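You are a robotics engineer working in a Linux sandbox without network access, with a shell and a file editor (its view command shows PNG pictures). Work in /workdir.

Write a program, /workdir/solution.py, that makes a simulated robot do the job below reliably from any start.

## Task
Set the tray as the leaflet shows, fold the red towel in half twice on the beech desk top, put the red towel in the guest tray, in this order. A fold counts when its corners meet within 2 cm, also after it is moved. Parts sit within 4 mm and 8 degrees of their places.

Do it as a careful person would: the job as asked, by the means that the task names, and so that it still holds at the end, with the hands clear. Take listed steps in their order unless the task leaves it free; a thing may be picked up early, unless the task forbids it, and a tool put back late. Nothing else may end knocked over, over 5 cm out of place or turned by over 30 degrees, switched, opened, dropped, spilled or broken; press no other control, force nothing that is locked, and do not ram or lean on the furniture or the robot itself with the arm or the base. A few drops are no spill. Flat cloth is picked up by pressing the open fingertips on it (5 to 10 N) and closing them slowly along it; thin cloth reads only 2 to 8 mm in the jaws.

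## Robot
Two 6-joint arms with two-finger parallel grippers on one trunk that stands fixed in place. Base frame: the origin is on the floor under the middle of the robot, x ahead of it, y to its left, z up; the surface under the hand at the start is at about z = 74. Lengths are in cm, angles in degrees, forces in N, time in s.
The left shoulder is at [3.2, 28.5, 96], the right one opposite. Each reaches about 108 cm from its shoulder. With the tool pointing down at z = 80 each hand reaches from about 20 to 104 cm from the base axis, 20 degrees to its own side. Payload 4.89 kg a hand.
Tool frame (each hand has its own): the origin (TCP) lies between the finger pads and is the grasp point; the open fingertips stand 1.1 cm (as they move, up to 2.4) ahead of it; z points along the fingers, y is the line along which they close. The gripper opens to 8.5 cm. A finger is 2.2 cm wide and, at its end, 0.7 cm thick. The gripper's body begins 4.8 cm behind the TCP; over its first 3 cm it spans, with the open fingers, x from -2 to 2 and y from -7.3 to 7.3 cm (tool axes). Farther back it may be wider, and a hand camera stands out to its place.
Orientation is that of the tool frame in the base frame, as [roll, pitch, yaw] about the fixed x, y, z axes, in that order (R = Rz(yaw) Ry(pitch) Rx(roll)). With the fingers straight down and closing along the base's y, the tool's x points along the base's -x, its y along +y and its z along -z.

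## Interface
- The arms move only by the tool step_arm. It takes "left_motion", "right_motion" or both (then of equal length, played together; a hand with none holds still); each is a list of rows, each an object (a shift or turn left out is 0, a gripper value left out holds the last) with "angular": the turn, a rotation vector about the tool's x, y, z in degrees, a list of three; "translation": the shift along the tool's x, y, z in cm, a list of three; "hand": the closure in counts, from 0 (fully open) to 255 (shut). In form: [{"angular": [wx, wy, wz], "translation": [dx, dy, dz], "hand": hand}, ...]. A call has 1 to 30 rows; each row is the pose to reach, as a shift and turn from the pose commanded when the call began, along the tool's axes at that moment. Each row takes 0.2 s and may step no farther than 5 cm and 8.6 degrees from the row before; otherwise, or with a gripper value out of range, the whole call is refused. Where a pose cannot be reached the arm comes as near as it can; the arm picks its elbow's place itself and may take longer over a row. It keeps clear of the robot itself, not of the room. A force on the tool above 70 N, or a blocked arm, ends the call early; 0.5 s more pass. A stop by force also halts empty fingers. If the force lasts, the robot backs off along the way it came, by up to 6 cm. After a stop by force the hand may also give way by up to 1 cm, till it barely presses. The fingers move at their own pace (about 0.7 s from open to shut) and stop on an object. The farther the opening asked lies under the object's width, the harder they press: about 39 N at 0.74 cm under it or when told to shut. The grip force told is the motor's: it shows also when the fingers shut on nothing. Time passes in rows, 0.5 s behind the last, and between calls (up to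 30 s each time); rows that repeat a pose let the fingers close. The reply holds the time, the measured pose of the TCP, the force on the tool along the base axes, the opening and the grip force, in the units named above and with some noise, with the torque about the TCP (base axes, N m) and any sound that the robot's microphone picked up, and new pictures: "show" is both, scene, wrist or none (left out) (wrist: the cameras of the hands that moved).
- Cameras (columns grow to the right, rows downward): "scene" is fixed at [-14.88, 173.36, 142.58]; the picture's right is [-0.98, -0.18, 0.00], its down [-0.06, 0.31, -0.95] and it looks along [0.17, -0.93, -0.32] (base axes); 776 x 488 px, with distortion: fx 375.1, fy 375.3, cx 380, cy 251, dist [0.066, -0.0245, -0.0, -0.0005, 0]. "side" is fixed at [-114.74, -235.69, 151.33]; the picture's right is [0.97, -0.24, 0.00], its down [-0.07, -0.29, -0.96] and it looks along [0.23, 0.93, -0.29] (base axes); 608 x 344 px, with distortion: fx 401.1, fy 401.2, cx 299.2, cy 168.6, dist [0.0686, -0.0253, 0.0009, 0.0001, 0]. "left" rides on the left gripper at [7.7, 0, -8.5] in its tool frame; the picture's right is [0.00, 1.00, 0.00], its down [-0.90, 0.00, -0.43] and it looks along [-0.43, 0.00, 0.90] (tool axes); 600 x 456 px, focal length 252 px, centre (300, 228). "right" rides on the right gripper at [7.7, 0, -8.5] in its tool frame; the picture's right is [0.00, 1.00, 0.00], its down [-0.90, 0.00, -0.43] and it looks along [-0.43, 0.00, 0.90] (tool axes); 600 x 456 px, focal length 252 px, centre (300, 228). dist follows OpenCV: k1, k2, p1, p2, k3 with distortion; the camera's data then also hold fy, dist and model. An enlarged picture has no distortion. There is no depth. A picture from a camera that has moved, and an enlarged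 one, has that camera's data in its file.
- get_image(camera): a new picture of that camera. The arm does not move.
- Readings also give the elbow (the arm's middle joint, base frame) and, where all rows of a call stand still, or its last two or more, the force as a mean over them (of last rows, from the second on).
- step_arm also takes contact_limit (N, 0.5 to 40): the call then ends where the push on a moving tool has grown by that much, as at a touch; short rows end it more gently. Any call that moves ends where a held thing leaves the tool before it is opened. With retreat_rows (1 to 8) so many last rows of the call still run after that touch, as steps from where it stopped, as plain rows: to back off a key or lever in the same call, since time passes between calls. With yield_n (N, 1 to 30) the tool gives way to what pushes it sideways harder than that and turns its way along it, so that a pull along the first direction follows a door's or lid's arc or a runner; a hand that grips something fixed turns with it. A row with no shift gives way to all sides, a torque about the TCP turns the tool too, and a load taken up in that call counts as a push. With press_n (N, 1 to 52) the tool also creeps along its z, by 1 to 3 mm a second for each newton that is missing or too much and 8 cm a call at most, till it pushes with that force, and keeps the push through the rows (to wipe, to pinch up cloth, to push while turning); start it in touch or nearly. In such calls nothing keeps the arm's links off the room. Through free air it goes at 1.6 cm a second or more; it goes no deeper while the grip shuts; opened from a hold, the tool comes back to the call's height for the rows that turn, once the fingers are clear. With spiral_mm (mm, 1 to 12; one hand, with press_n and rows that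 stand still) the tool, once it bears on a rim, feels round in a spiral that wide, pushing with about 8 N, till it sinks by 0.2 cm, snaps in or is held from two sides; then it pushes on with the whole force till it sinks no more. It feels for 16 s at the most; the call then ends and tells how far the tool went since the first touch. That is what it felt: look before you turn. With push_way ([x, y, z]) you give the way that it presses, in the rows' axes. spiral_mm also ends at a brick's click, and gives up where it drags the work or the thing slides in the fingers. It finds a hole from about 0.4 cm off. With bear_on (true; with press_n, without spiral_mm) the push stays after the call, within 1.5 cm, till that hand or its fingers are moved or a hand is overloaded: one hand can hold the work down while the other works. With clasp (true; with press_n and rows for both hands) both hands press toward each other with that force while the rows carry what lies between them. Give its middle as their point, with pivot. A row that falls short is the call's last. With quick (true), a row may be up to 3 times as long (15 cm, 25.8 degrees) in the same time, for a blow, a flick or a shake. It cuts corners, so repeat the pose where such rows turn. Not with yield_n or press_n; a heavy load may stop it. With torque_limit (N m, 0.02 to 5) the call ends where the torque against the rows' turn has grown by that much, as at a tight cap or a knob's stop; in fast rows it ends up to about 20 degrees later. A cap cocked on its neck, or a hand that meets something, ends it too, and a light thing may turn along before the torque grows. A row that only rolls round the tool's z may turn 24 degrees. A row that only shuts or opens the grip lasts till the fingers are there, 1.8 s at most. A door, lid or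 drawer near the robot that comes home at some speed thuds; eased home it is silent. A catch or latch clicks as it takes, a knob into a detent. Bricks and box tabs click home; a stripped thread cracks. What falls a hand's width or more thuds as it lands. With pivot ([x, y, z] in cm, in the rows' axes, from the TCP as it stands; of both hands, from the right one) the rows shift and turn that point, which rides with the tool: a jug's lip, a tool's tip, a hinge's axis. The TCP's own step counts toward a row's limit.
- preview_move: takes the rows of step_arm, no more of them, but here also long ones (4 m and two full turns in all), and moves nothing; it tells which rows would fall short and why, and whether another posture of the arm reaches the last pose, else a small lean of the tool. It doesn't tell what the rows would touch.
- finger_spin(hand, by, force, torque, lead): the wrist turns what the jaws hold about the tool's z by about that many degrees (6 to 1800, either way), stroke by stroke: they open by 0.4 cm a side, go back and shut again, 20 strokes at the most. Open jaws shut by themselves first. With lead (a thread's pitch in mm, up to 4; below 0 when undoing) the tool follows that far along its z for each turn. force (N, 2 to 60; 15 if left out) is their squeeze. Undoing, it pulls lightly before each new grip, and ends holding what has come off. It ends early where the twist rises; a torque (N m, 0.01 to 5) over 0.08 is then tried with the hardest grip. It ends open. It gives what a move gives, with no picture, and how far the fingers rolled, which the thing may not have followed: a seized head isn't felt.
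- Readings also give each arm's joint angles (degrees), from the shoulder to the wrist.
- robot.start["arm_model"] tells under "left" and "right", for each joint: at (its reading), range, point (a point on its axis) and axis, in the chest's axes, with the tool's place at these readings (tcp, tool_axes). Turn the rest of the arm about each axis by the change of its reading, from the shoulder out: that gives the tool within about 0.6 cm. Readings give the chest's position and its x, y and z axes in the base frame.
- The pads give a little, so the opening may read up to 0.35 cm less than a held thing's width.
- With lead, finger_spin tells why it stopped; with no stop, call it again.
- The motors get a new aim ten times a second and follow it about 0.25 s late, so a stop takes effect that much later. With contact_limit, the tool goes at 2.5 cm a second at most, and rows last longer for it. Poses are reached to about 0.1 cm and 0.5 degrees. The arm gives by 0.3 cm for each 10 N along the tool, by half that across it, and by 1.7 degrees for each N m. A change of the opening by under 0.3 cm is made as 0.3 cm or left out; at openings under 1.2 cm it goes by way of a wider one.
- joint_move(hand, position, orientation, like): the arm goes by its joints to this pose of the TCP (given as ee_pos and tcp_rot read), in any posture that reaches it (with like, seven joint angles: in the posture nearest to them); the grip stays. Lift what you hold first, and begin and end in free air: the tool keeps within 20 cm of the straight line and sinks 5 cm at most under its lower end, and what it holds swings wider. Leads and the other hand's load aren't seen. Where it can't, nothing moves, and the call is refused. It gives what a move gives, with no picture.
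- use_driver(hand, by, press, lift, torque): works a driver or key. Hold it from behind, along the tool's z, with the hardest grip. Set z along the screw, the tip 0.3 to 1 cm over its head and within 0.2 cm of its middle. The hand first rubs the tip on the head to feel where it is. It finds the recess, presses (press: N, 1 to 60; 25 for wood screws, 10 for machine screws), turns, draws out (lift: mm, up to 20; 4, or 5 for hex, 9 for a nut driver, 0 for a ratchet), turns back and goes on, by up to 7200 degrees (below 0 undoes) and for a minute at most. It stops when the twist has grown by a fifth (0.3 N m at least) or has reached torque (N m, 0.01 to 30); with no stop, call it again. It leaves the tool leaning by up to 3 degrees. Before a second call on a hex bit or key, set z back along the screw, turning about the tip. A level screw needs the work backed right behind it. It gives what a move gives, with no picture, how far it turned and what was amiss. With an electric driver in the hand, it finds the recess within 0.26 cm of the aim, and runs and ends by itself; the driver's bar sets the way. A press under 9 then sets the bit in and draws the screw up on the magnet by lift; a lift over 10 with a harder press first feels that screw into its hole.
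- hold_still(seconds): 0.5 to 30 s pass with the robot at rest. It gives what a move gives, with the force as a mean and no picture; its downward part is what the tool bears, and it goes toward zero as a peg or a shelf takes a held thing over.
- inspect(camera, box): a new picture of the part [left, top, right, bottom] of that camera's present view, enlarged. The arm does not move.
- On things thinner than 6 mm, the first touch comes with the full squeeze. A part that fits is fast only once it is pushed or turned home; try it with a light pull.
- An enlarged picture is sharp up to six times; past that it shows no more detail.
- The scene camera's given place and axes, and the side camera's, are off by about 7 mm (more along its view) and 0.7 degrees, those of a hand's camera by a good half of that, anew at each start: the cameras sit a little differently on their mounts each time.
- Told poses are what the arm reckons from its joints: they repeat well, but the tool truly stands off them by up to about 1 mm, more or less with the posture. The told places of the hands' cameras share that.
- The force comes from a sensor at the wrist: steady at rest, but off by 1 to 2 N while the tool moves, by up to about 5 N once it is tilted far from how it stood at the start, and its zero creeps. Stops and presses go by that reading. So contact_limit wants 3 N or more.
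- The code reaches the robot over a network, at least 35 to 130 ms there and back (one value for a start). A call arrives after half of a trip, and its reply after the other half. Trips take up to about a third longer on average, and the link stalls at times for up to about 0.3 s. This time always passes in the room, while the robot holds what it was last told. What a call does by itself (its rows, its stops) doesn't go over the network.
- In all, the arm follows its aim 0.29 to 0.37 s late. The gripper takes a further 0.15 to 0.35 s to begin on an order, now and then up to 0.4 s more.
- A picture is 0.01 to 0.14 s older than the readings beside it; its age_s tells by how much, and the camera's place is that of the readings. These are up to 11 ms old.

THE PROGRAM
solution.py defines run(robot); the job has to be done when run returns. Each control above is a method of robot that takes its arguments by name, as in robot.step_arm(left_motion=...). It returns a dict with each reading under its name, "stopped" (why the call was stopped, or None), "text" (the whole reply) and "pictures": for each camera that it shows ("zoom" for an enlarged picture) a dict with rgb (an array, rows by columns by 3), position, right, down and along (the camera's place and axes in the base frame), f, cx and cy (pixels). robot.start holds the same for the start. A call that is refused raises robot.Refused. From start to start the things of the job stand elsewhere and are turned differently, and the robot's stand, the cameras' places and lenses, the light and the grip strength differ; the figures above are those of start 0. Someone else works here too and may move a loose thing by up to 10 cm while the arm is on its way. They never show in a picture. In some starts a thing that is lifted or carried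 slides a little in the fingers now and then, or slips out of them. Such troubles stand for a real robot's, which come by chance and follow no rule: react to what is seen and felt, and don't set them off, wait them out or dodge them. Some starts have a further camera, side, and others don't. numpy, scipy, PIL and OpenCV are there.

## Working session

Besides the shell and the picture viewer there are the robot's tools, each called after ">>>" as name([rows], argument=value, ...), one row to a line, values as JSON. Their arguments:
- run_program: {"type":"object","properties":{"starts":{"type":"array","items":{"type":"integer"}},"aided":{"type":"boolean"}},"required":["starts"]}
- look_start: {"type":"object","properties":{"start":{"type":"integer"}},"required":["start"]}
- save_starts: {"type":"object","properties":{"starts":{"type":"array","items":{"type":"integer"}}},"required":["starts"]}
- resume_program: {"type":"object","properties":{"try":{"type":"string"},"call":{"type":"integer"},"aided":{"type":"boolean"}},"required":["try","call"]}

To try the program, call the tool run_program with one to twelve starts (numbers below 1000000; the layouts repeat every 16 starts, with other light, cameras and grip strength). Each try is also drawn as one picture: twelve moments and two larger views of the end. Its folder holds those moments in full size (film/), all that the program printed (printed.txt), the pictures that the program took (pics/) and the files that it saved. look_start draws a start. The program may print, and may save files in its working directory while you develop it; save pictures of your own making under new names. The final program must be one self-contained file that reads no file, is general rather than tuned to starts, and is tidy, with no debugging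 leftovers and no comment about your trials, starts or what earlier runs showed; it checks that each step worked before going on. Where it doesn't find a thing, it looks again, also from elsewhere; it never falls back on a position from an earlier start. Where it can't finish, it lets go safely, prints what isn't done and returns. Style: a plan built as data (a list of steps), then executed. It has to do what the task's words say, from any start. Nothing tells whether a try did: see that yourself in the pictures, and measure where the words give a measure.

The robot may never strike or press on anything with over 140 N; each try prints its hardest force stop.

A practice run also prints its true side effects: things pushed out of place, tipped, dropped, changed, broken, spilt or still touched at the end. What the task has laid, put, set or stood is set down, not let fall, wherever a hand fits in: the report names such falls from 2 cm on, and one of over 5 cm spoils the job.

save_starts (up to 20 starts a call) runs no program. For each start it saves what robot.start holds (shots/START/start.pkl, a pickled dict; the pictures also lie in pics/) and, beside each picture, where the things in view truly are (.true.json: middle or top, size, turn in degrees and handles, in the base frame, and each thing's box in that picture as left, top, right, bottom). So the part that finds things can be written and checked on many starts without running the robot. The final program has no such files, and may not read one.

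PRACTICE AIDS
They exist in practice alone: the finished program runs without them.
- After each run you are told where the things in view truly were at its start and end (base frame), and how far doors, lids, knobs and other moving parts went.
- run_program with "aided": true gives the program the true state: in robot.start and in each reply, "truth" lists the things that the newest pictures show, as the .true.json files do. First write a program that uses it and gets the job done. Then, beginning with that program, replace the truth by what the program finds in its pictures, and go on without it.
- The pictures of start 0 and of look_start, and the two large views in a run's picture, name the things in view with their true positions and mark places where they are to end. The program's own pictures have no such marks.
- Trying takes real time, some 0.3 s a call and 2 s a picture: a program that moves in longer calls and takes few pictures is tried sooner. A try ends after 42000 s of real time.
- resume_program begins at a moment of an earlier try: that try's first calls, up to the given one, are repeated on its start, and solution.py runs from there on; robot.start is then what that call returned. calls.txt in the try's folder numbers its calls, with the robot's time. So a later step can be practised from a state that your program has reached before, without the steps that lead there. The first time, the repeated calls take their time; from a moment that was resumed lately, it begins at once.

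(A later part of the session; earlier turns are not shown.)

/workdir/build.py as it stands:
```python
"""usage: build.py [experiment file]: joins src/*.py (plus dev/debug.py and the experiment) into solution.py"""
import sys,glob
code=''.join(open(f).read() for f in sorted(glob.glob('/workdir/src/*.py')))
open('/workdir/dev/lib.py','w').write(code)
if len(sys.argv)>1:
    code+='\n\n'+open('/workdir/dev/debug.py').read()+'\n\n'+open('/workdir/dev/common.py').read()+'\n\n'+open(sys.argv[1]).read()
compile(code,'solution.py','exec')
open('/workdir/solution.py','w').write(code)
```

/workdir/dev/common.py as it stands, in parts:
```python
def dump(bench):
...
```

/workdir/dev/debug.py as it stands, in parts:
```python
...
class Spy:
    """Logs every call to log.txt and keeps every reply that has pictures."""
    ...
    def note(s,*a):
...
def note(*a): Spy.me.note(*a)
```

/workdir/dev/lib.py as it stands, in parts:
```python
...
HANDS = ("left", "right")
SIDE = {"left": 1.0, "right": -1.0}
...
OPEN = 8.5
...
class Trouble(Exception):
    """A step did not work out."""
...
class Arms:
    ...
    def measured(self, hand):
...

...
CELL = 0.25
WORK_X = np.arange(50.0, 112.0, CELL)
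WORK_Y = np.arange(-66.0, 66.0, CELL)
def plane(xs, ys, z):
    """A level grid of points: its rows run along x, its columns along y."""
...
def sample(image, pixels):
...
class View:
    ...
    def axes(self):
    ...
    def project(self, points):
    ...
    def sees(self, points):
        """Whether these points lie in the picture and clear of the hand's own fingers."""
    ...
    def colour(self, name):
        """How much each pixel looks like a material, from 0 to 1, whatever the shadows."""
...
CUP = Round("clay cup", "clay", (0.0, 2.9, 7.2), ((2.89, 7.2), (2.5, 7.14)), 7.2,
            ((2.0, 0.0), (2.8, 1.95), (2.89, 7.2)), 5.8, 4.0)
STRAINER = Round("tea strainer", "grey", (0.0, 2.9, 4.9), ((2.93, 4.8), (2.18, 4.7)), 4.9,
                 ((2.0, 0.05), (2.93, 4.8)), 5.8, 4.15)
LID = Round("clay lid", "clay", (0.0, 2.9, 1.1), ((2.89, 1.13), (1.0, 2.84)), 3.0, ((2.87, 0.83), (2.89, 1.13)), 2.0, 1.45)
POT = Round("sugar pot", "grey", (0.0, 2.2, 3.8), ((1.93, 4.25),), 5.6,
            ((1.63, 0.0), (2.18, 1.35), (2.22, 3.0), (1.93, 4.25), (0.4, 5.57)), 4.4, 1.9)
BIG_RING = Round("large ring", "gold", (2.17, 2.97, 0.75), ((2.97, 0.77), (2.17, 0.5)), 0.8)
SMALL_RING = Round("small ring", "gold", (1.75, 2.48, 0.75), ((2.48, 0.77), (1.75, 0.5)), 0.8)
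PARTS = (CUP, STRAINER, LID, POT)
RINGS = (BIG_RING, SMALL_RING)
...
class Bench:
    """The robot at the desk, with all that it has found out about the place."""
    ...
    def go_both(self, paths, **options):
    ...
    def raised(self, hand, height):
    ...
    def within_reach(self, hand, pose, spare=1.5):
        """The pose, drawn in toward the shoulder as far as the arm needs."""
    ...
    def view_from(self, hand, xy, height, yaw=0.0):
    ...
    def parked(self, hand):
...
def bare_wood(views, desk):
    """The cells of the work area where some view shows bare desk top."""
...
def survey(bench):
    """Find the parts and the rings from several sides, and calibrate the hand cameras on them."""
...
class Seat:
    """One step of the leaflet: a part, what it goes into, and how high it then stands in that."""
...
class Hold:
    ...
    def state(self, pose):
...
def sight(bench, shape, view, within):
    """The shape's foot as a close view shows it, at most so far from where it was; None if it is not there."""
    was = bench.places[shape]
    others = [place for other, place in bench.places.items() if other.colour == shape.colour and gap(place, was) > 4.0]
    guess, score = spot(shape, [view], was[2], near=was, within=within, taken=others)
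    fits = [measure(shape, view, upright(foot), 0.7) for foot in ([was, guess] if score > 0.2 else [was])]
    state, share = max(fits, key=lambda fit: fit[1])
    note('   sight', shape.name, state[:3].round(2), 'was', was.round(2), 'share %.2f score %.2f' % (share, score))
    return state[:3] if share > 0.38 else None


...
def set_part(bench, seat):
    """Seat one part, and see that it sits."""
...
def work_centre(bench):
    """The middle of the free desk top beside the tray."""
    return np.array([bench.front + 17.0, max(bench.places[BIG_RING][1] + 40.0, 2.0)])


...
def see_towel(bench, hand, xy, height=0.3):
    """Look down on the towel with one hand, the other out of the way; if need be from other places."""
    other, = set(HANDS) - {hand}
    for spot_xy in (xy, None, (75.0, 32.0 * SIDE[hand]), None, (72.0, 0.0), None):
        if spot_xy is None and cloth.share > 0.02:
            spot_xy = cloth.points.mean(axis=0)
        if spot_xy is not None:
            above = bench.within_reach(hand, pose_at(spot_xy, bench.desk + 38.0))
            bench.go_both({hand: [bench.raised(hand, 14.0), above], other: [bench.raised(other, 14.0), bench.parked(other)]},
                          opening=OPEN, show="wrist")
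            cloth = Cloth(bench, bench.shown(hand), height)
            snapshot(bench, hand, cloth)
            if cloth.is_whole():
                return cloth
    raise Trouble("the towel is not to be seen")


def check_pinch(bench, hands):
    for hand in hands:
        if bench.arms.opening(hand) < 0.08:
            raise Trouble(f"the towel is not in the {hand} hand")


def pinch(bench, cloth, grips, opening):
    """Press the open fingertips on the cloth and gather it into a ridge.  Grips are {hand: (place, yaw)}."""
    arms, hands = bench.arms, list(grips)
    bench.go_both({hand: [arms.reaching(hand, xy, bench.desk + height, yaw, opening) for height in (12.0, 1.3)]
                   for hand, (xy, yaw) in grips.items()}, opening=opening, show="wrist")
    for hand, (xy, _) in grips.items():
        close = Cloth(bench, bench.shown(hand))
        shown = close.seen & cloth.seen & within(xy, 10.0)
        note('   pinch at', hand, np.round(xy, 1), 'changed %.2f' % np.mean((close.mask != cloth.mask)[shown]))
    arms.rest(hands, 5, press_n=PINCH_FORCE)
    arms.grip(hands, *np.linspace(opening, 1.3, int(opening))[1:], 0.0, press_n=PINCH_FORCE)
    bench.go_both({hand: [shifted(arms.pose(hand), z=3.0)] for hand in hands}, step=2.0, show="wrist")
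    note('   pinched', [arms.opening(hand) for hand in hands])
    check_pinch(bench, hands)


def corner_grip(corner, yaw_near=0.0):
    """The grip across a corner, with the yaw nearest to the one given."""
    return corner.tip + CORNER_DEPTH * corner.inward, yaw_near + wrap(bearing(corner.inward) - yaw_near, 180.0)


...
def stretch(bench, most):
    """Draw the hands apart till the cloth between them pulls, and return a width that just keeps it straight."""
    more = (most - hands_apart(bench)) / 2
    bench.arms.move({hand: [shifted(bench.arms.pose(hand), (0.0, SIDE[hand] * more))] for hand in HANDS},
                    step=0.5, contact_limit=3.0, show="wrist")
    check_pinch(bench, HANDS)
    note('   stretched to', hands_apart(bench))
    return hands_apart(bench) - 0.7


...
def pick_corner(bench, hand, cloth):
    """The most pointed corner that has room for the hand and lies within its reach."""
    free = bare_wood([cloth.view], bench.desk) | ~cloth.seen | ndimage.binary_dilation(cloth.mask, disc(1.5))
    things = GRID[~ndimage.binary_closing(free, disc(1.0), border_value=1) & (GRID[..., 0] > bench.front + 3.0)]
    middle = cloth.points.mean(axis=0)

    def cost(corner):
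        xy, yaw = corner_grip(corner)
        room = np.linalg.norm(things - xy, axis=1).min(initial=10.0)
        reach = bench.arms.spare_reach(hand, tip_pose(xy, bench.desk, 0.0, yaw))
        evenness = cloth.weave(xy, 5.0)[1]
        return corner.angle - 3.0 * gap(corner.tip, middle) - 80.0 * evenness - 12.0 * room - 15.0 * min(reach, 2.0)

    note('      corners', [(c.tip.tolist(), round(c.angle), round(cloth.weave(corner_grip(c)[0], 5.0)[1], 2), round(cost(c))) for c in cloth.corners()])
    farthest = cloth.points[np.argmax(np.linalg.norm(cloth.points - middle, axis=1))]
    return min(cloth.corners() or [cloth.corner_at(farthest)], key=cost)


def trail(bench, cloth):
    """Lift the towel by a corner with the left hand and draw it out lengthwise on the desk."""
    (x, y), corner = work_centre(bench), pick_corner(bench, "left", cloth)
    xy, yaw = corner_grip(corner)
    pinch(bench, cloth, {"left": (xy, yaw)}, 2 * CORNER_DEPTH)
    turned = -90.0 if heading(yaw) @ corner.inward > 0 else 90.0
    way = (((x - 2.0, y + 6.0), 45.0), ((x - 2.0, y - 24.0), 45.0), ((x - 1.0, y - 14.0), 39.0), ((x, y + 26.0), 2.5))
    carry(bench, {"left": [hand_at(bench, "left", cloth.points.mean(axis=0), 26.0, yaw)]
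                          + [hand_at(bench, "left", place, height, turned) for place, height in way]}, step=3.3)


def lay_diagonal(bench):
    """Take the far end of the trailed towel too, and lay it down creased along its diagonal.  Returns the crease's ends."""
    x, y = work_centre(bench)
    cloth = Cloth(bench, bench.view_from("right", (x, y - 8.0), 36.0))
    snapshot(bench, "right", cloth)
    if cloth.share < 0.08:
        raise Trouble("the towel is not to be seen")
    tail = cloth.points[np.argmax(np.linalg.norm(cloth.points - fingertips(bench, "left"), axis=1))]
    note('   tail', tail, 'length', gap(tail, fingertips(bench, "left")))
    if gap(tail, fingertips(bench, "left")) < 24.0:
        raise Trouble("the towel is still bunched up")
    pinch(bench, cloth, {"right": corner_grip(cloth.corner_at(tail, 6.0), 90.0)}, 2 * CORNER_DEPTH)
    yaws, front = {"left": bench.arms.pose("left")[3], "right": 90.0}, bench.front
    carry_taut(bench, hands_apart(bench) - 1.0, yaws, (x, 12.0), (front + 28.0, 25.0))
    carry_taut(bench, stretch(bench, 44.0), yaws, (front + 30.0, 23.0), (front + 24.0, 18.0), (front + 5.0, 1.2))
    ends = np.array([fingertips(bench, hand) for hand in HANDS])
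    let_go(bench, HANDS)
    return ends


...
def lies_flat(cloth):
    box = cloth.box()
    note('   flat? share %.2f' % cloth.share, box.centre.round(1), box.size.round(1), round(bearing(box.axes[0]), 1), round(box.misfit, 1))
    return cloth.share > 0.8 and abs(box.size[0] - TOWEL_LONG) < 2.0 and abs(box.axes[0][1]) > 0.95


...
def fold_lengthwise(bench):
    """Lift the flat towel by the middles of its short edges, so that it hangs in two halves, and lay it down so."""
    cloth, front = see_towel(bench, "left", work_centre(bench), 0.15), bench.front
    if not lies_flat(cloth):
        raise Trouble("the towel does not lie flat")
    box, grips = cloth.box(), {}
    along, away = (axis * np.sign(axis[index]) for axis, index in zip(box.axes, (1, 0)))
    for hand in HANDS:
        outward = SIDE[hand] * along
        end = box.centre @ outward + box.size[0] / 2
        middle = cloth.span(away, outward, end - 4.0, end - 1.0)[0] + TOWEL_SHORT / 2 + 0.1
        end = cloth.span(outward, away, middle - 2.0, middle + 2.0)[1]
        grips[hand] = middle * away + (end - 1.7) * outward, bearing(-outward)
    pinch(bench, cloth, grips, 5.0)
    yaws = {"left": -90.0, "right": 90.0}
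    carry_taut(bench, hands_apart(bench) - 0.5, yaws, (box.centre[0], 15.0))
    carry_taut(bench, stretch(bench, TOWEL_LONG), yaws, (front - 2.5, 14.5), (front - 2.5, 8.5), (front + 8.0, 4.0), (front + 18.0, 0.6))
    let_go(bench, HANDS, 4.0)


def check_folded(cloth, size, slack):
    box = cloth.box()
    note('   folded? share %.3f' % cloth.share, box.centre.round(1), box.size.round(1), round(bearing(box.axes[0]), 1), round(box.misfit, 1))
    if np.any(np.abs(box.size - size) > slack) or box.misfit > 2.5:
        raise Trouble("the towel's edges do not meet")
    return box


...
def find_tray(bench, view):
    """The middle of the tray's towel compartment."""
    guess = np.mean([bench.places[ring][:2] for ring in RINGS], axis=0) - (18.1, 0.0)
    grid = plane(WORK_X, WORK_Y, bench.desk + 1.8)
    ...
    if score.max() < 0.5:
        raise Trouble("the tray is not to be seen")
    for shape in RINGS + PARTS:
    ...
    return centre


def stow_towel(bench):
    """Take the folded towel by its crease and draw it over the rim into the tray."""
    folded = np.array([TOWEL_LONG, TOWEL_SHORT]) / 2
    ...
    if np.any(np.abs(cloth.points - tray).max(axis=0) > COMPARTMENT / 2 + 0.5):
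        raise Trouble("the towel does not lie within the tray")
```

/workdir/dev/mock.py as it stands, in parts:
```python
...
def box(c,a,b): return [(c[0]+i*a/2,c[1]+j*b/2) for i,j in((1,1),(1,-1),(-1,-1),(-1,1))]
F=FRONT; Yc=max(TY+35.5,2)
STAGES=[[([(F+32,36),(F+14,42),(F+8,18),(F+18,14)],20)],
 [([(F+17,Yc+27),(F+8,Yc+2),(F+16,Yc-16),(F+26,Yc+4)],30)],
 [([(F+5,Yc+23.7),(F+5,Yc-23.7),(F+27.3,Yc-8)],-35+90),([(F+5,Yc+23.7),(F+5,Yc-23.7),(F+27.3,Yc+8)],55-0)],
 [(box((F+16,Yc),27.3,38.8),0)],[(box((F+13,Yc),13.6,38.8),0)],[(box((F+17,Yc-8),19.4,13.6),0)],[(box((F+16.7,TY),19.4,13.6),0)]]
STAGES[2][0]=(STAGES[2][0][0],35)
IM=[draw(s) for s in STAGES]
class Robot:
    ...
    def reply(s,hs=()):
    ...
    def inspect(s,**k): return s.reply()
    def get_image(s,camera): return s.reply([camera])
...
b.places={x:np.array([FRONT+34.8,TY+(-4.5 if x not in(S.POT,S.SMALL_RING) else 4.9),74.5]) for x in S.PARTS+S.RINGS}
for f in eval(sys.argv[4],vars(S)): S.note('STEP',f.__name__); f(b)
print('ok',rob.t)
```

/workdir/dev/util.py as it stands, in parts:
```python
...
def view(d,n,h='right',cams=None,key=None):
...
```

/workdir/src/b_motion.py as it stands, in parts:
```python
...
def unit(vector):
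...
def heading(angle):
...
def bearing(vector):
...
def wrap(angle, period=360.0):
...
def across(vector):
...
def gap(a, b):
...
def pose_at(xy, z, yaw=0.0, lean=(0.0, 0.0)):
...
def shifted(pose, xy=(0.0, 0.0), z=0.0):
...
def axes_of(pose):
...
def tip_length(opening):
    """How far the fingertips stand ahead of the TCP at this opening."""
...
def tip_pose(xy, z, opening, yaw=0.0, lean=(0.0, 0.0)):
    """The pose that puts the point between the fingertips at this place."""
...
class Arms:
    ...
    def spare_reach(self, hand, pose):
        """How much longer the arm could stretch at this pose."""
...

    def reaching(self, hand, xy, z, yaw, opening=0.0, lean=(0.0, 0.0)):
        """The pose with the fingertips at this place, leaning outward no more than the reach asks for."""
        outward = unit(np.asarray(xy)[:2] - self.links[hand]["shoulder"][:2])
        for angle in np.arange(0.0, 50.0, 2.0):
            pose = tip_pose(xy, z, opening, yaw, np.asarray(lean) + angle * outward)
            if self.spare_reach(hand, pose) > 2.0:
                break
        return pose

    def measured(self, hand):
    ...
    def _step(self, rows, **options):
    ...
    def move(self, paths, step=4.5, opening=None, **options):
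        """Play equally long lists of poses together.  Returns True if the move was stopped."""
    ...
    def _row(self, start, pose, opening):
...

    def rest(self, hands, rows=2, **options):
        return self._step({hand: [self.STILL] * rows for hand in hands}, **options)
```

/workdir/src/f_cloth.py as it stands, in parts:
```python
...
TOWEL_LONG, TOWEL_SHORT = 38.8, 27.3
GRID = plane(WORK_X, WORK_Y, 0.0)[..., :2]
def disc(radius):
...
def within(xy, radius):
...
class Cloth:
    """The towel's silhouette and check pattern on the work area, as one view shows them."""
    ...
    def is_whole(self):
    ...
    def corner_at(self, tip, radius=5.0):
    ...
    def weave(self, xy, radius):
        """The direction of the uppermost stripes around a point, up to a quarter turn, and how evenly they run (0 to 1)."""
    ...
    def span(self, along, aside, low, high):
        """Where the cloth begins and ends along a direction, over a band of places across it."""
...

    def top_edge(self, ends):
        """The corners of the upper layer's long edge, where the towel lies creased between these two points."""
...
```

```bash
cd /workdir && cp src/g_towel.py dev/g_towel_013.py.txt && python3 - <<'E'
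import re
s=open('src/f_cloth.py').read()
i=s.index('    def top_edge(self, ends):')
s=s[:i]+'''    def stripes_along(self, start, end):
        """How plainly unbroken stripes run beside this line, as they do beside an edge that lies uppermost."""
        along = unit(end - start)
        inward = across(along) * np.sign((self.points.mean(axis=0) - start) @ across(along))
        way, depth = (GRID - start) @ along, (GRID - start) @ inward
        band = ndimage.binary_erosion(self.mask, iterations=2) & (way > 2.0) & (way < gap(start, end) - 9.0) & (np.abs(depth - 3.5) < 3.5)
        if band.sum() * CELL ** 2 < 60.0:
            return 0.0
        values = (self.pattern[band] - self.pattern[band].mean()) / self.pattern[band].std()
        return max(abs(np.mean(values * np.exp(2j * np.pi * (depth + slope * way)[band] / period)))
                   for period in np.arange(3.6, 4.9, 0.2) for slope in np.linspace(-0.08, 0.08, 9))

    def neatness(self, corner):
        return self.weave(corner.tip + 3.5 * corner.inward, 3.5)[1]

    def free_edge(self):
        """The left and the right corner of a long edge that lies uppermost across the desk, or None."""
        choices = []
        for first, second in itertools.permutations(self.corners(), 2):
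            length = gap(first.tip, second.tip)
            if 32.0 < length < 42.0 and abs(first.tip[1] - second.tip[1]) > 0.6 * length and self.neatness(first) > 0.38:
                stripes = self.stripes_along(first.tip, second.tip)
                score = stripes + 0.5 * (self.neatness(first) + self.neatness(second)) - 0.015 * abs(length - TOWEL_LONG)
                if stripes > 0.27:
                    choices.append((score - 0.004 * max(second.angle - 100.0, 0.0), first, second))
        if choices:
            return sorted(max(choices, key=lambda choice: choice[0])[1:], key=lambda corner: -corner.tip[1])
'''
open('src/f_cloth.py','w').write(s)

s=open('src/b_motion.py').read()
s=s.replace('''    def reaching(self, hand, xy, z, yaw, opening=0.0, lean=(0.0, 0.0)):
        """The pose with the fingertips at this place, leaning outward no more than the reach asks for."""
        outward = unit(np.asarray(xy)[:2] - self.links[hand]["shoulder"][:2])
''','''    def reaching(self, hand, xy, z, yaw, opening=0.0, lean=(0.0, 0.0)):
        """The pose with the fingertips at this place, leaning outward no more than the reach asks for.

        Where it can, it leans so that both fingertips stay level.
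        """
        outward = unit(np.asarray(xy)[:2] - self.links[hand]["shoulder"][:2])
        if opening and abs(outward @ heading(yaw)) > 0.6:
            outward = heading(yaw) * np.sign(outward @ heading(yaw))
''')
s=s.replace('''    def rest(self, hands, rows=2, **options):''','''    def grip_aside(self, hand, start, end, way, **options):
        """Change the opening slowly, while the finger that is on this side of the hand stays where it is."""
        pose, openings = self.pose(hand), np.linspace(start, end, int(abs(start - end) / 0.4) + 1)[1:]
        rows = [self._row(pose, shifted(pose, way * (start - opening) / 2), opening) for opening in openings]
        self.aim[hand] = shifted(pose, way * (start - end) / 2)
        return self._step({hand: rows}, **options)

    def rest(self, hands, rows=2, **options):''')
open('src/b_motion.py','w').write(s)
E
cat > src/g_towel.py <<'E'


# ---------------------------------------------------------------- handling the towel

PINCH_FORCE = 7.0
COMPARTMENT = np.array([24.4, 19.8])
AHEAD, LEFT = np.array([1.0, 0.0]), np.array([0.0, 1.0])


def work_centre(bench):
    """The middle of the free desk top beside the tray."""
    return np.array([bench.front + 17.0, max(bench.places[BIG_RING][1] + 40.0, 3.0)])


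def tray_centre(bench):
    """The middle of the tray's towel compartment, as the rings tell it."""
    return np.mean([bench.places[ring][:2] for ring in RINGS], axis=0) - (18.1, 0.0)


def fingertips(bench, hand):
    pose = bench.arms.pose(hand)
    return (pose[:3] + tip_length(0.0) * axes_of(pose)[:, 2])[:2]


def hand_at(bench, hand, xy, height, yaw, lean=(0.0, 0.0)):
    return bench.arms.reaching(hand, xy, bench.desk + height, yaw, lean=lean)


def see_towel(bench, hand, xy, height=0.3):
    """Look down on the towel with one hand, the other out of the way; if need be from other places."""
    other, = set(HANDS) - {hand}
    for spot_xy in (xy, None, (75.0, 32.0 * SIDE[hand]), None, (72.0, 0.0), None):
        if spot_xy is None and cloth.share > 0.02:
            spot_xy = cloth.points.mean(axis=0)
        if spot_xy is not None:
            above = bench.within_reach(hand, pose_at(spot_xy, bench.desk + 38.0))
            bench.go_both({hand: [bench.raised(hand, 14.0), above], other: [bench.raised(other, 14.0), bench.parked(other)]},
                          opening=OPEN, show="wrist")
            cloth = Cloth(bench, bench.shown(hand), height)
            snapshot(bench, hand, cloth)
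            if cloth.is_whole():
                return cloth
    raise Trouble("the towel is not to be seen")


def check_pinch(bench, hands, least=0.08):
    for hand in hands:
        if bench.arms.opening(hand) < least:
            raise Trouble(f"the towel is not in the {hand} hand")


def touch(bench, cloth, grips, opening):
    """Press the open fingertips on the cloth, if it still lies as it did.  Grips are {hand: (place, yaw, lean)}."""
    arms, hands = bench.arms, list(grips)
    bench.go_both({hand: [arms.reaching(hand, xy, bench.desk + height, yaw, opening, lean) for height in (12.0, 1.3)]
                   for hand, (xy, yaw, lean) in grips.items()}, opening=opening, show="wrist")
    for hand, (xy, _, _) in grips.items():
        close = Cloth(bench, bench.shown(hand))
        shown = close.seen & cloth.seen & within(xy, 10.0)
        note('   pinch at', hand, np.round(xy, 1), 'changed %.2f' % np.mean((close.mask != cloth.mask)[shown]))
    arms.rest(hands, 5, press_n=PINCH_FORCE)


def lift_off(bench, hands):
    bench.go_both({hand: [shifted(bench.arms.pose(hand), z=3.0)] for hand in hands}, step=2.0, show="wrist")
    note('   pinched', [bench.arms.opening(hand) for hand in hands])
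    check_pinch(bench, hands)


def pinch(bench, cloth, grips, opening):
    """Gather the cloth between the fingertips into a ridge, and raise it a little."""
    touch(bench, cloth, grips, opening)
    bench.arms.grip(list(grips), *np.linspace(opening, 1.3, int(opening))[1:], 0.0, press_n=PINCH_FORCE)
    lift_off(bench, list(grips))


def corner_grip(corner, depth, yaw_near=0.0):
    """The grip across a corner, with the yaw nearest to the one given."""
    return corner.tip + depth * corner.inward, yaw_near + wrap(bearing(corner.inward) - yaw_near, 180.0), (0.0, 0.0)


def carry(bench, paths, step=2.5):
    bench.go_both(paths, step=step, show="wrist")
    check_pinch(bench, paths)


def let_go(bench, hands, opening=4.5, **options):
    bench.arms.grip(hands, *np.linspace(0.0, opening, 5 if options else 3)[1:], **options)
    bench.go_both({hand: [bench.within_reach(hand, shifted(bench.arms.pose(hand), z=9.0))] for hand in hands}, step=3.0)


class Line:
    """The towel hanging between both hands, as from a clothes line."""

    def __init__(self, bench, leans=(0.0, 0.0)):
        left, right = (fingertips(bench, hand) for hand in HANDS)
        self.bench, self.leans = bench, dict(zip(HANDS, leans))
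        self.middle, self.width, self.angle = (left + right) / 2, gap(left, right), 90.0 + wrap(bearing(left - right) - 90.0)
        self.twists = {hand: bench.arms.pose(hand)[3] - self.angle for hand in HANDS}
        self.height = 3.0

    def _pose(self, hand, middle, height, angle):
        outward = SIDE[hand] * heading(angle)
        return hand_at(self.bench, hand, middle + outward * self.width / 2, height, angle + self.twists[hand],
                       -self.leans[hand] * outward)

    def go(self, *way):
        """Carry it through these places: (its middle, its height, its direction toward the left hand)."""
        states = [np.array([*self.middle, self.height, self.angle])]
        for middle, height, angle in way:
            count = int(abs(angle - states[-1][3]) / 15.0) + 1
            states += list(np.linspace(states[-1], [*middle, height, angle], count + 1)[1:])
        carry(self.bench, {hand: [self._pose(hand, state[:2], *state[2:]) for state in states[1:]] for hand in HANDS})
        self.middle, self.height, self.angle = way[-1]

    def stretch(self, most):
        """Draw the hands apart till the cloth between them pulls, and keep a width that just holds it straight."""
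        arms, more = self.bench.arms, heading(self.angle) * (most - self.width) / 2
        arms.move({hand: [shifted(arms.pose(hand), SIDE[hand] * more)] for hand in HANDS}, step=0.5, contact_limit=3.0, show="wrist")
        check_pinch(self.bench, HANDS)
        self.width = gap(*(fingertips(self.bench, hand) for hand in HANDS)) - 0.7
        note('   stretched to', self.width + 0.7)

    def lay(self, hang, end, way, travel, angle):
        """Let the lower edge brush the desk, then lay all that hangs down behind the hands."""
        start, brush = end - travel * way, max(travel - hang - 1.5, 4.0)
        self.go((start, hang + 2.0, angle))
        self.go((start + brush * way, hang - 2.0, angle), (end, 0.7, angle))


def pick_corner(bench, hand, cloth):
    """The most pointed corner that has room for the hand and lies within its reach."""
    free = bare_wood([cloth.view], bench.desk) | ~cloth.seen | ndimage.binary_dilation(cloth.mask, disc(1.5))
    things = GRID[~ndimage.binary_closing(free, disc(1.0), border_value=1) & (GRID[..., 0] > bench.front + 3.0)]
    middle = cloth.points.mean(axis=0)

    def cost(corner):
        xy, yaw, _ = corner_grip(corner, 3.0)
        room = np.linalg.norm(things - xy, axis=1).min(initial=10.0)
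        reach = bench.arms.spare_reach(hand, tip_pose(xy, bench.desk, 0.0, yaw))
        evenness = cloth.weave(xy, 5.0)[1]
        return corner.angle - 3.0 * gap(corner.tip, middle) - 80.0 * evenness - 12.0 * room - 15.0 * min(reach, 2.0)

    note('      corners', [(c.tip.tolist(), round(c.angle), round(cloth.neatness(c), 2), round(cost(c))) for c in cloth.corners()])
    farthest = cloth.points[np.argmax(np.linalg.norm(cloth.points - middle, axis=1))]
    return min(cloth.corners() or [cloth.corner_at(farthest)], key=cost)


def trail(bench, cloth):
    """Lift the towel by a corner with the left hand and draw it out lengthwise on the desk."""
    (x, y), corner = work_centre(bench), pick_corner(bench, "left", cloth)
    grip = corner_grip(corner, 2.8)
    pinch(bench, cloth, {"left": grip}, 4.8)
    turned = -90.0 if heading(grip[1]) @ corner.inward > 0 else 90.0
    way = (((x - 2.0, y + 6.0), 45.0), ((x - 2.0, y - 24.0), 45.0), ((x - 1.0, y - 14.0), 39.0), ((x, y + 26.0), 2.5))
    carry(bench, {"left": [hand_at(bench, "left", cloth.points.mean(axis=0), 26.0, grip[1])]
                          + [hand_at(bench, "left", place, height, turned) for place, height in way]}, step=3.3)


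def lay_diagonal(bench):
    """Take the far end of the trailed towel too, and lay it down creased along its diagonal."""
    x, y = work_centre(bench)
    cloth = Cloth(bench, bench.view_from("right", (x, y - 8.0), 36.0))
    snapshot(bench, "right", cloth)
    if cloth.share < 0.08:
        raise Trouble("the towel is not to be seen")
    tail = cloth.points[np.argmax(np.linalg.norm(cloth.points - fingertips(bench, "left"), axis=1))]
    note('   tail', tail, 'length', gap(tail, fingertips(bench, "left")))
    if gap(tail, fingertips(bench, "left")) < 24.0:
        raise Trouble("the towel is still bunched up")
    pinch(bench, cloth, {"right": corner_grip(cloth.corner_at(tail, 6.0), 3.0, 90.0)}, 6.0)
    line, front = Line(bench), bench.front
    line.width, line.twists = line.width - 1.0, {"left": bench.arms.pose("left")[3] - 90.0, "right": 0.0}
    line.go(((x, y), 12.0, 90.0), ((front + 28.0, y), 25.0, 90.0))
    line.stretch(44.0)
    line.go(((front + 31.0, y), 23.0, 90.0), ((front + 26.0, y), 18.0, 90.0), ((front + 8.0, y), 1.2, 90.0))
    let_go(bench, HANDS)


def lay_flat(bench, cloth, corners):
    """Lift a long edge by its corners till the towel hangs open, and lay it down with that edge leading."""
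    (left, right), (x, y), front = corners, work_centre(bench), bench.front
    normal = across(left.tip - right.tip)
    way = AHEAD * np.sign(normal[0] * (normal @ (left.tip - cloth.points.mean(axis=0))))
    yaws = {hand: 45.0 * SIDE[hand] * way[0] for hand in HANDS}
    pinch(bench, cloth, {hand: corner_grip(corner, DEPTH, 0.8 * yaws[hand]) for hand, corner in zip(HANDS, corners)}, 2 * DEPTH)
    line = Line(bench)
    line.width, line.twists = min(line.width, 31.0), {hand: yaws[hand] - 90.0 for hand in HANDS}
    line.go(((x, y), 14.0, 90.0), (np.array([x, y]) - 8.0 * way, 28.0, 90.0))
    line.stretch(38.0)
    if way[0] > 0:
        line.go(((front - 4.0, y), 27.5, 90.0))
        line.go(((front - 2.0, y), 22.5, 90.0), ((front + 12.0, y), 10.0, 90.0), ((front + 28.5, y), 0.7, 90.0))
    else:
        line.lay(25.5, np.array([front + 3.5, y]), way, 29.0, 90.0)
    bench.arms.rest(HANDS, 4, press_n=4.0)
    let_go(bench, HANDS, 2 * DEPTH, press_n=4.0)


def lies_flat(cloth):
    box = cloth.box()
    note('   flat? share %.2f' % cloth.share, box.centre.round(1), box.size.round(1), round(bearing(box.axes[0]), 1), round(box.misfit, 1),
         [(round(c.angle), round(cloth.neatness(c), 2)) for c in cloth.corners()])
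    return cloth.share > 0.88 and abs(box.size[0] - TOWEL_LONG) < 1.6 and abs(box.axes[0][1]) > 0.95


def spread_towel(bench):
    """Lay the towel out flat, each time from the edge that lies best."""
    cloth, lays = see_towel(bench, "left", (75.0, 24.0)), 0
    for _ in range(7):
        if lies_flat(cloth) and lays >= 2:
            return cloth
        corners = cloth.free_edge()
        if corners and lays < 4:
            lays += 1
            lay_flat(bench, cloth, corners)
        else:
            lays = 0
            trail(bench, cloth)
            lay_diagonal(bench)
        cloth = see_towel(bench, "left", work_centre(bench), 0.2)
    raise Trouble("the towel does not lie flat")


def crease_ends(cloth, inset):
    """The near and the far end of the line that halves the towel between its left and its right edge."""
    box = cloth.box()
    aside, away = (axis * np.sign(axis[index]) for axis, index in zip(box.axes, (1, 0)))
    ends = []
    for outward in (-away, away):
        end = box.centre @ outward + box.size[1] / 2
        middle = cloth.span(aside, outward, end - 5.5, end - 2.0).mean()
        ends.append(middle * aside + (cloth.span(outward, aside, middle - 2.5, middle + 2.5)[1] - inset) * outward)
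    return ends


def hang_by_crease(bench, cloth, far_hand, opening, half):
    """Pinch both ends of the crease-to-be and lift it, so that the two halves hang side by side."""
    near, far = crease_ends(cloth, 1.6)
    near_hand, = set(HANDS) - {far_hand}
    yaw = bearing(far - near)
    pinch(bench, cloth, {far_hand: (far, yaw, (0.0, 0.0)), near_hand: (near, yaw, NEAR_LEAN * heading(yaw))}, opening)
    line = Line(bench, [NEAR_LEAN * (hand == near_hand) for hand in HANDS])
    line.width -= 0.3
    line.go((line.middle, half, line.angle))
    line.stretch(line.width + 4.0)
    return line


def check_folded(cloth, size, slack):
    box = cloth.box()
    note('   folded? share %.3f' % cloth.share, box.centre.round(1), box.size.round(1), round(bearing(box.axes[0]), 1), round(box.misfit, 1))
    if np.any(np.abs(box.size - size) > slack) or box.misfit > 2.5:
        raise Trouble("the towel's edges do not meet")
    return box


def fold_once(bench, cloth):
    line = hang_by_crease(bench, cloth, "left", 5.0, TOWEL_LONG / 2)
    line.lay(TOWEL_LONG / 2 - 1.8, np.array([bench.front + 24.0, work_centre(bench)[1]]), AHEAD, 28.0, 90.0)
    let_go(bench, HANDS, 4.0)
    cloth = see_towel(bench, "right", work_centre(bench), 0.4)
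    check_folded(cloth, (TOWEL_SHORT, TOWEL_LONG / 2), 2.0)
    return cloth


def fold_twice(bench, cloth):
    line, tray = hang_by_crease(bench, cloth, "right", WIDE, TOWEL_SHORT / 2), tray_centre(bench)
    line.lay(TOWEL_SHORT / 2 - 3.0, np.array([tray[0], max(tray[1] + 22.0, -14.0)]), -LEFT, 27.0, 180.0)
    let_go(bench, HANDS, 4.0)
    cloth = see_towel(bench, "right", (tray[0], tray[1] + 20.0), 0.8)
    check_folded(cloth, (TOWEL_LONG / 2, TOWEL_SHORT / 2), 3.0)
    return cloth


def find_tray(bench, view):
    """The middle of the tray's towel compartment."""
    guess, grid = tray_centre(bench), plane(WORK_X, WORK_Y, bench.desk + 1.8)
    dark = np.where(view.sees(grid), 1.0 - sample(view.colour("wood"), view.project(grid)), 0.5).astype(np.float32)
    x, y = np.meshgrid(np.arange(-60, 61) * CELL, np.arange(-60, 61) * CELL, indexing="ij")
    outside = np.maximum(-x - 12.85, np.abs(y) - 10.5)
    kernel = np.where((np.abs(outside) < 1.3) & (x < 10.0), -np.sign(outside), 0.0)
    score = cv2.filter2D(dark, -1, (kernel / np.sum(kernel > 0)).astype(np.float32)) * within(guess, 12.0)
    centre = GRID[np.unravel_index(np.argmax(score), score.shape)]
    note('   tray', centre, 'guess', guess.round(1), 'score %.2f' % score.max())
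    if score.max() < 0.5:
        raise Trouble("the tray is not to be seen")
    for shape in RINGS + PARTS:
        bench.places[shape] = bench.places[shape] + np.append(centre - guess, 0.0)
    return centre


def stow_towel(bench, cloth):
    """Take the folded towel by its crease and draw it over the rim into the tray."""
    arms, box, tray = bench.arms, cloth.box(), find_tray(bench, cloth.view)
    along, back = box.axes[0], box.axes[1] * np.sign(box.axes[1][1])
    crest = cloth.span(back, along, box.centre @ along - 2.0, box.centre @ along + 2.0)[0]
    xy = (box.centre @ along) * along + (crest + BITE - (BITE + 1.0) / 2) * back
    touch(bench, cloth, {"right": (xy, bearing(back) - 90.0, 2.0 * back)}, BITE + 1.0)
    arms.grip_aside("right", BITE + 1.0, 1.3, back, press_n=PINCH_FORCE)
    arms.grip(["right"], 1.3, 0.0, press_n=PINCH_FORCE)
    lift_off(bench, ["right"])
    start, end = fingertips(bench, "right"), tray - (TOWEL_SHORT / 4 - BITE + 0.6) * LEFT
    carry(bench, {"right": [hand_at(bench, "right", place, height, 0.0) for place, height in
                            ((start - 0.7 * LIFT * LEFT, LIFT), (end + 0.8 * LIFT * LEFT, LIFT), (end, 1.1))]}, step=2.0)
    arms.grip_aside("right", 0.9, BITE + 0.5, LEFT)
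    bench.go("right", shifted(arms.pose("right"), z=9.0), step=3.0)
    cloth = see_towel(bench, "right", tray, 1.3)
    check_folded(cloth, (TOWEL_LONG / 2, TOWEL_SHORT / 2), 3.0)
    if np.any(np.abs(cloth.points - find_tray(bench, cloth.view)).max(axis=0) > COMPARTMENT / 2 + 0.5):
        raise Trouble("the towel does not lie within the tray")
E
cat > dev/e_all.py <<'E'
SEATS = (Seat(CUP, BIG_RING, 0.0), Seat(STRAINER, CUP, 3.2), Seat(LID, STRAINER, 4.3), Seat(POT, SMALL_RING, 0.0, -45.0))
START=int(os.getcwd().split('start')[-1]); NEAR_LEAN=18.0
DEPTH,WIDE,BITE,LIFT={48:(2.3,7.0,4.5,4.5),49:(3.0,7.0,4.5,8.0),50:(2.3,8.0,3.5,6.0),51:(3.0,8.0,4.5,4.5),54:(2.3,7.5,4.5,8.0),63:(2.6,7.5,3.5,6.0)}.get(START,(2.3,7.5,4.5,6.0))
def snapshot(bench,hand,cloth):
    if cloth.share<0.02: return
    v=cloth.view; px=v.project(np.column_stack([cloth.points,np.full(len(cloth.points),bench.desk)])); lo,hi=px.min(0)-20,px.max(0)+20
    c=(lo+hi)/2; h=max((hi-lo)[0]/2,(hi-lo)[1]/2*600/456); h=np.array([h,h*456/600]); c=np.clip(c,h,v.size-h)
    try: bench.robot.inspect(camera=hand,box=[int(x) for x in (*(c-h),*(c+h))])
    except Exception as e: note('zoom',e)
    if 'red towel' in Spy.me.truth:
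        C=corners(); d=np.linalg.norm(C[:,None]-C[None],axis=-1); note('   TRUTH',C.tolist(),'pairs %.1f %.1f / %.1f %.1f all %.2f'%(d[0,1],d[2,3],d[0,3],d[1,2],d.max()))
def run(robot):
    robot=Spy(robot); bench=Bench(robot); survey(bench); dump(bench); note('front',bench.front,DEPTH,WIDE,BITE,LIFT)
    for seat in SEATS: set_part(bench,seat)
    dump(bench); note('TRAY DONE')
    bench.go('right',bench.raised('right',17))
    try:
        note('STEP spread'); cloth=spread_towel(bench)
        for f in (fold_once,fold_twice,stow_towel):
            note('STEP',f.__name__); cloth=f(bench,cloth)
    except Trouble as t: note('FAILED',t); print('FAILED',t)
E
python3 - <<'E'
s=open('/workdir/dev/mock.py').read()
s=s.replace(" [(box((F+16,Yc),27.3,38.8),0)],[(box((F+13,Yc),13.6,38.8),0)],[(box((F+17,Yc-8),19.4,13.6),0)],[(box((F+16.7,TY),19.4,13.6),0)]]",
" [(box((F+17,Yc),27.3,38.8),0)],[(box((F+15.5,Yc),27.3,38.8),0)],[(box((F+17,Yc),19.4,27.3),0)],[(box((F+16.7,max(TY+22,-14)+4),19.4,13.6),0)],[(box((F+16.7,TY),19.4,13.6),0)]]")
s=s.replace("Yc=max(TY+35.5,2)","Yc=max(TY+35.5,3)").replace("(F+5,","(F+8,").replace("(F+27.3,","(F+30.3,")
s=s.replace("for f in eval(sys.argv[4],vars(S)): S.note('STEP',f.__name__); f(b)","c=S.spread_towel(b)\nfor f in (S.fold_once,S.fold_twice,S.stow_towel): S.note('STEP',f.__name__); c=f(b,c)")
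s=s.replace("STAGES[2][0]=(STAGES[2][0][0],35)","STAGES[2][0]=(STAGES[2][0][0],-35); STAGES[2][1]=(STAGES[2][1][0],35)")
open('/workdir/dev/mock.py','w').write(s)
E
python3 build.py dev/e_all.py && python3 dev/mock.py 57.3 -45.5 49; python3 dev/mock.py 62.3 -40.5 54; grep -v "^#" /tmp/m_start54/log.txt | cut -c1-150
```

```text
ok 177.79999999999995
ok 175.99999999999994
   flat? share 0.36 [81. 29.] [19.5 19.3] 19.4 4.8 [(105, np.float32(0.8)), (92, np.float32(0.76)), (108, np.float32(0.78)), (81, np.float32(0.8))]
      corners [([70.25, 18.25], 105, np.float32(0.8), -153), ([76.25, 41.75], 92, np.float32(0.76), -164), ([80.25, 14.25], 108, np.float32(0.78), -14
   pinch at left [91.4 35. ] changed 0.01
   pinched [0.3]
   tail [ 78.   -12.75] length 41.76765809211716
   pinch at right [78.2 -9.8] changed 0.00
   pinched [0.3]
   stretched to 44.00096665798883
   flat? share 0.63 [79.9  3. ] [27.2 22.8] 127.7 10.9 [(61, np.float32(0.62)), (59, np.float32(0.86)), (96, np.float32(0.78)), (97, np.float32(0.76))
   pinch at left [71.3 24.5] changed 0.02
   pinch at right [90.  -4.6] changed 0.01
   pinched [0.3, 0.3]
   stretched to 38.008750000000006
   flat? share 1.00 [79.3  2.9] [38.8 27. ] 90.0 0.0 [(98, np.float32(0.84)), (93, np.float32(0.83)), (98, np.float32(0.85)), (98, np.float32(0.8)), (
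   pinch at left [67.4 20.6] changed 0.01
   pinch at right [ 67.6 -14.8] changed 0.00
   pinched [0.3, 0.3]
   stretched to 37.999169646901635
   flat? share 1.00 [77.8  2.9] [38.8 27. ] 90.0 0.0 [(98, np.float32(0.87)), (93, np.float32(0.83)), (98, np.float32(0.85)), (98, np.float32(0.85)), 
STEP fold_once
   pinch at left [89.7  2.9] changed 0.01
   pinch at right [65.9  2.9] changed 0.04
   pinched [0.3, 0.3]
   stretched to 27.420177423685484
   folded? share 0.504 [79.1  2.9] [27.2 19.3] 90.1 0.0
STEP fold_twice
   pinch at right [87.1  2.9] changed 0.00
   pinch at left [71.1  2.9] changed 0.02
   pinched [0.3, 0.3]
   stretched to 19.547075212046845
   folded? share 0.250 [ 78.8 -10.3] [19.  13.5] -0.0 0.0
STEP stow_towel
   tray [ 79.   -39.75] guess [ 79.  -40.3] score 0.79
   pinch at right [ 78.7 -15.3] changed 0.02
   pinched [0.3]
   folded? share 0.250 [ 78.7 -40.5] [19.  13.5] 0.1 0.0
   tray [ 79.  -40.5] guess [ 79.  -39.8] score 0.79
```

```bash
cd /workdir && cat > dev/e_pose.py <<'E'
def check_pinch(*a): pass
def run(robot):
    robot=Spy(robot); b=Bench(robot); A=b.arms; F=62.3 if os.getcwd().endswith('6') else 57.3
    def rep(tag):
        print(tag,A.halt,[ (A.measured(h)-A.aim[h]).round(1).tolist() for h in HANDS],[np.round(A.aim[h][3:]).tolist() for h in HANDS])
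    for far,(x0,x1),end,way,ang in (('left',(F+3.5,F+27.5),(F+24,3),AHEAD,90.),('right',(F+9,F+25),(F+16.7,-14),-LEFT,180.)):
        near,=set(HANDS)-{far}
        try:
            b.go_both({h:[b.parked(h)] for h in HANDS})
            b.go_both({far:[A.reaching(far,(x1,3),86,0,7.5)],near:[A.reaching(near,(x0,3),86,0,7.5,(18,0))]},opening=7.5); rep('pick'); robot.get_image(camera='scene')
            A.grip(HANDS,0.); L=Line(b,[18.*(h==near) for h in HANDS]); L.height=12
            e=np.array(end); L.go((e-27*way,20,ang)); rep('start'); L.go((e,11,ang)); rep('end'); robot.get_image(camera='scene')
        except Trouble as t: print(t, A.reply['text'][-600:]); rep('x')
E
python3 build.py dev/e_pose.py
```

```text
(no output)
```

>>> run_program(starts=[6,1])

```text
start 6: the program ran to its end; ended at 30 s after 14 calls; force stops 0; side effects: none; picture: runs/014_start6/film.png
truly, at the start (base frame, cm): clay cup middle [89.5, -15.3, 77.6], turned 175.0 degrees; tea strainer middle [89.2, -4.9, 76.4], turned 32.0 degrees; clay lid middle [69.2, -18.0, 75.5], turned -125.0 degrees; sugar pot middle [79.1, -23.5, 76.8], turned -153.0 degrees; red towel middle [81.5, 23.8, 75.7], its own corners [[74.1, 16.4, 74.1], [84.9, 15.6, 74.1], [86.3, 40.3, 74.1], [69.9, 29.3, 74.1]], 37% lying open; beech desk top top [92.8, -6.0, 74.0], turned -90.0 degrees; guest tray top [79.0, -40.5, 74.5], turned -90.0 degrees; guest tray middle [84.6, -40.5, 75.0], turned -90.0 degrees
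truly, at the end (base frame, cm): clay cup middle [89.5, -15.3, 77.6], turned 175.0 degrees; tea strainer middle [89.2, -4.9, 76.4], turned 32.0 degrees; clay lid middle [69.2, -18.0, 75.5], turned -125.0 degrees; sugar pot middle [79.1, -23.5, 76.8], turned -153.0 degrees; red towel middle [81.5, 23.8, 75.7], its own corners [[74.1, 16.4, 74.1], [84.9, 15.6, 74.1], [86.3, 40.3, 74.1], [69.9, 29.3, 74.1]], 37% lying open; beech desk top top [92.8, -6.0, 74.0], turned -90.0 degrees; guest tray top [79.0, -40.5, 74.5], turned -90.0 degrees; guest tray leaflet middle [109.4, 1.2, 87.3], turned -83.0 degrees; guest tray middle [84.6, -40.5, 75.0], turned -90.0 degrees
pick None [[0.0, 0.0, 0.0, 0.1, -0.1, -0.1], [0.0, 0.0, 0.0, -0.1, 0.1, 0.0]] [[0.0, 8.0, -0.0], [-0.0, 18.0, 0.0]]
start None [[-0.0, 0.1, -0.0, -0.1, -0.0, 0.3], [0.0, 0.0, 0.0, 0.1, -0.1, 0.1]] [[90.0, -0.0, 0.0], [90.0, -0.0, 18.0]]
end None [[0.0, -0.0, -0.0, -0.1, 0.2, 0.1], [0.0, -0.0, -0.0, 0.1, -0.1, 0.1]] [[90.0, 0.0, 0.0], [90.0, -0.0, 18.0]]
pick None [[-0.0, 0.0, -0.0, 0.1, 0.1, -0.1], [0.0, 0.0, -0.0, -0.2, -0.2, -0.1]] [[0.0, 18.0, -0.0], [-0.0, 10.0, -0.0]]
start None [[0.0, -0.0, 0.0, 0.1, 0.1, -0.1], [-0.0, 0.0, 0.0, 0.1, -0.1, -0.0]] [[0.0, 18.0, -0.0], [-0.0, 20.0, 13.0]]
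end None [[-0.0, 0.0, -0.0, 0.1, -0.1, 0.0], [0.0, -0.0, 0.0, 0.2, 0.1, -0.1]] [[0.0, 18.0, 0.0], [-0.0, 0.0, -0.0]]

start 1: the program ran to its end; ended at 28 s after 14 calls; force stops 0; side effects: none; picture: runs/014_start1/film.png
truly, at the start (base frame, cm): clay cup middle [71.5, -27.1, 77.6], turned 155.0 degrees; tea strainer middle [82.7, -26.6, 76.4], turned -173.0 degrees; clay lid middle [64.7, -17.9, 75.5], turned 22.0 degrees; sugar pot middle [87.7, -17.8, 76.8], turned -62.0 degrees; red towel middle [80.9, 11.9, 75.8], its own corners [[72.4, 11.2, 75.2], [78.4, 2.6, 74.1], [93.9, 21.8, 74.1], [77.5, 28.7, 74.1]], 42% lying open; beech desk top top [87.8, -11.0, 74.0], turned -90.0 degrees; guest tray top [74.0, -45.5, 74.5], turned -90.0 degrees; guest tray middle [79.6, -45.5, 75.0], turned -90.0 degrees
truly, at the end (base frame, cm): clay cup middle [71.5, -27.1, 77.6], turned 155.0 degrees; tea strainer middle [82.7, -26.6, 76.4], turned -173.0 degrees; clay lid middle [64.7, -17.9, 75.5], turned 22.0 degrees; sugar pot middle [87.7, -17.8, 76.8], turned -62.0 degrees; red towel middle [80.9, 11.9, 75.8], its own corners [[72.4, 11.2, 75.2], [78.4, 2.6, 74.1], [93.9, 21.8, 74.1], [77.5, 28.7, 74.1]], 42% lying open; beech desk top top [87.8, -11.0, 74.0], turned -90.0 degrees; guest tray top [74.0, -45.5, 74.5], turned -90.0 degrees; guest tray leaflet middle [106.9, -3.0, 87.3], turned -95.0 degrees; guest tray middle [79.6, -45.5, 75.0], turned -90.0 degrees
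pick None [[-0.0, -0.1, -0.1, 0.0, -0.0, -0.0], [0.0, 0.0, -0.1, -0.0, 0.1, -0.1]] [[0.0, 0.0, 0.0], [-0.0, 18.0, -0.0]]
start None [[-0.0, 0.0, 0.1, 0.0, -0.1, -0.2], [0.0, -0.0, -0.0, 0.0, 0.1, 0.0]] [[90.0, -0.0, -0.0], [90.0, 0.0, 18.0]]
end None [[0.0, -0.0, -0.0, -0.1, 0.0, 0.1], [-0.0, 0.0, -0.0, 0.0, -0.1, -0.1]] [[90.0, 0.0, 0.0], [90.0, -0.0, 18.0]]
pick None [[-0.0, -0.0, -0.0, 0.1, -0.2, 0.0], [0.0, 0.0, -0.0, 0.1, 0.0, -0.0]] [[0.0, 18.0, 0.0], [0.0, 0.0, 0.0]]
start None [[-0.0, 0.0, -0.0, 0.1, -0.1, -0.1], [0.0, -0.0, 0.0, 0.0, -0.1, -0.0]] [[-0.0, 18.0, -0.0], [-0.0, 11.0, 8.0]]
end None [[-0.0, -0.0, -0.0, 0.1, -0.2, 0.0], [0.0, -0.1, 0.0, 0.0, 0.0, 0.1]] [[-0.0, 18.0, 0.0], [-0.0, 0.0, 0.0]]
```

```bash
cd /workdir && sed -i 's/max(tray\[1\] + 22.0, -14.0)/max(tray[1] + 20.0, -19.0)/; s/(tray\[0\], tray\[1\] + 20.0), 0.8/(tray[0], tray[1] + 17.0), 0.8/' src/g_towel.py && python3 build.py dev/e_all.py && python3 dev/mock.py 62.3 -40.5 54
```

```text
ok 175.79999999999995
```

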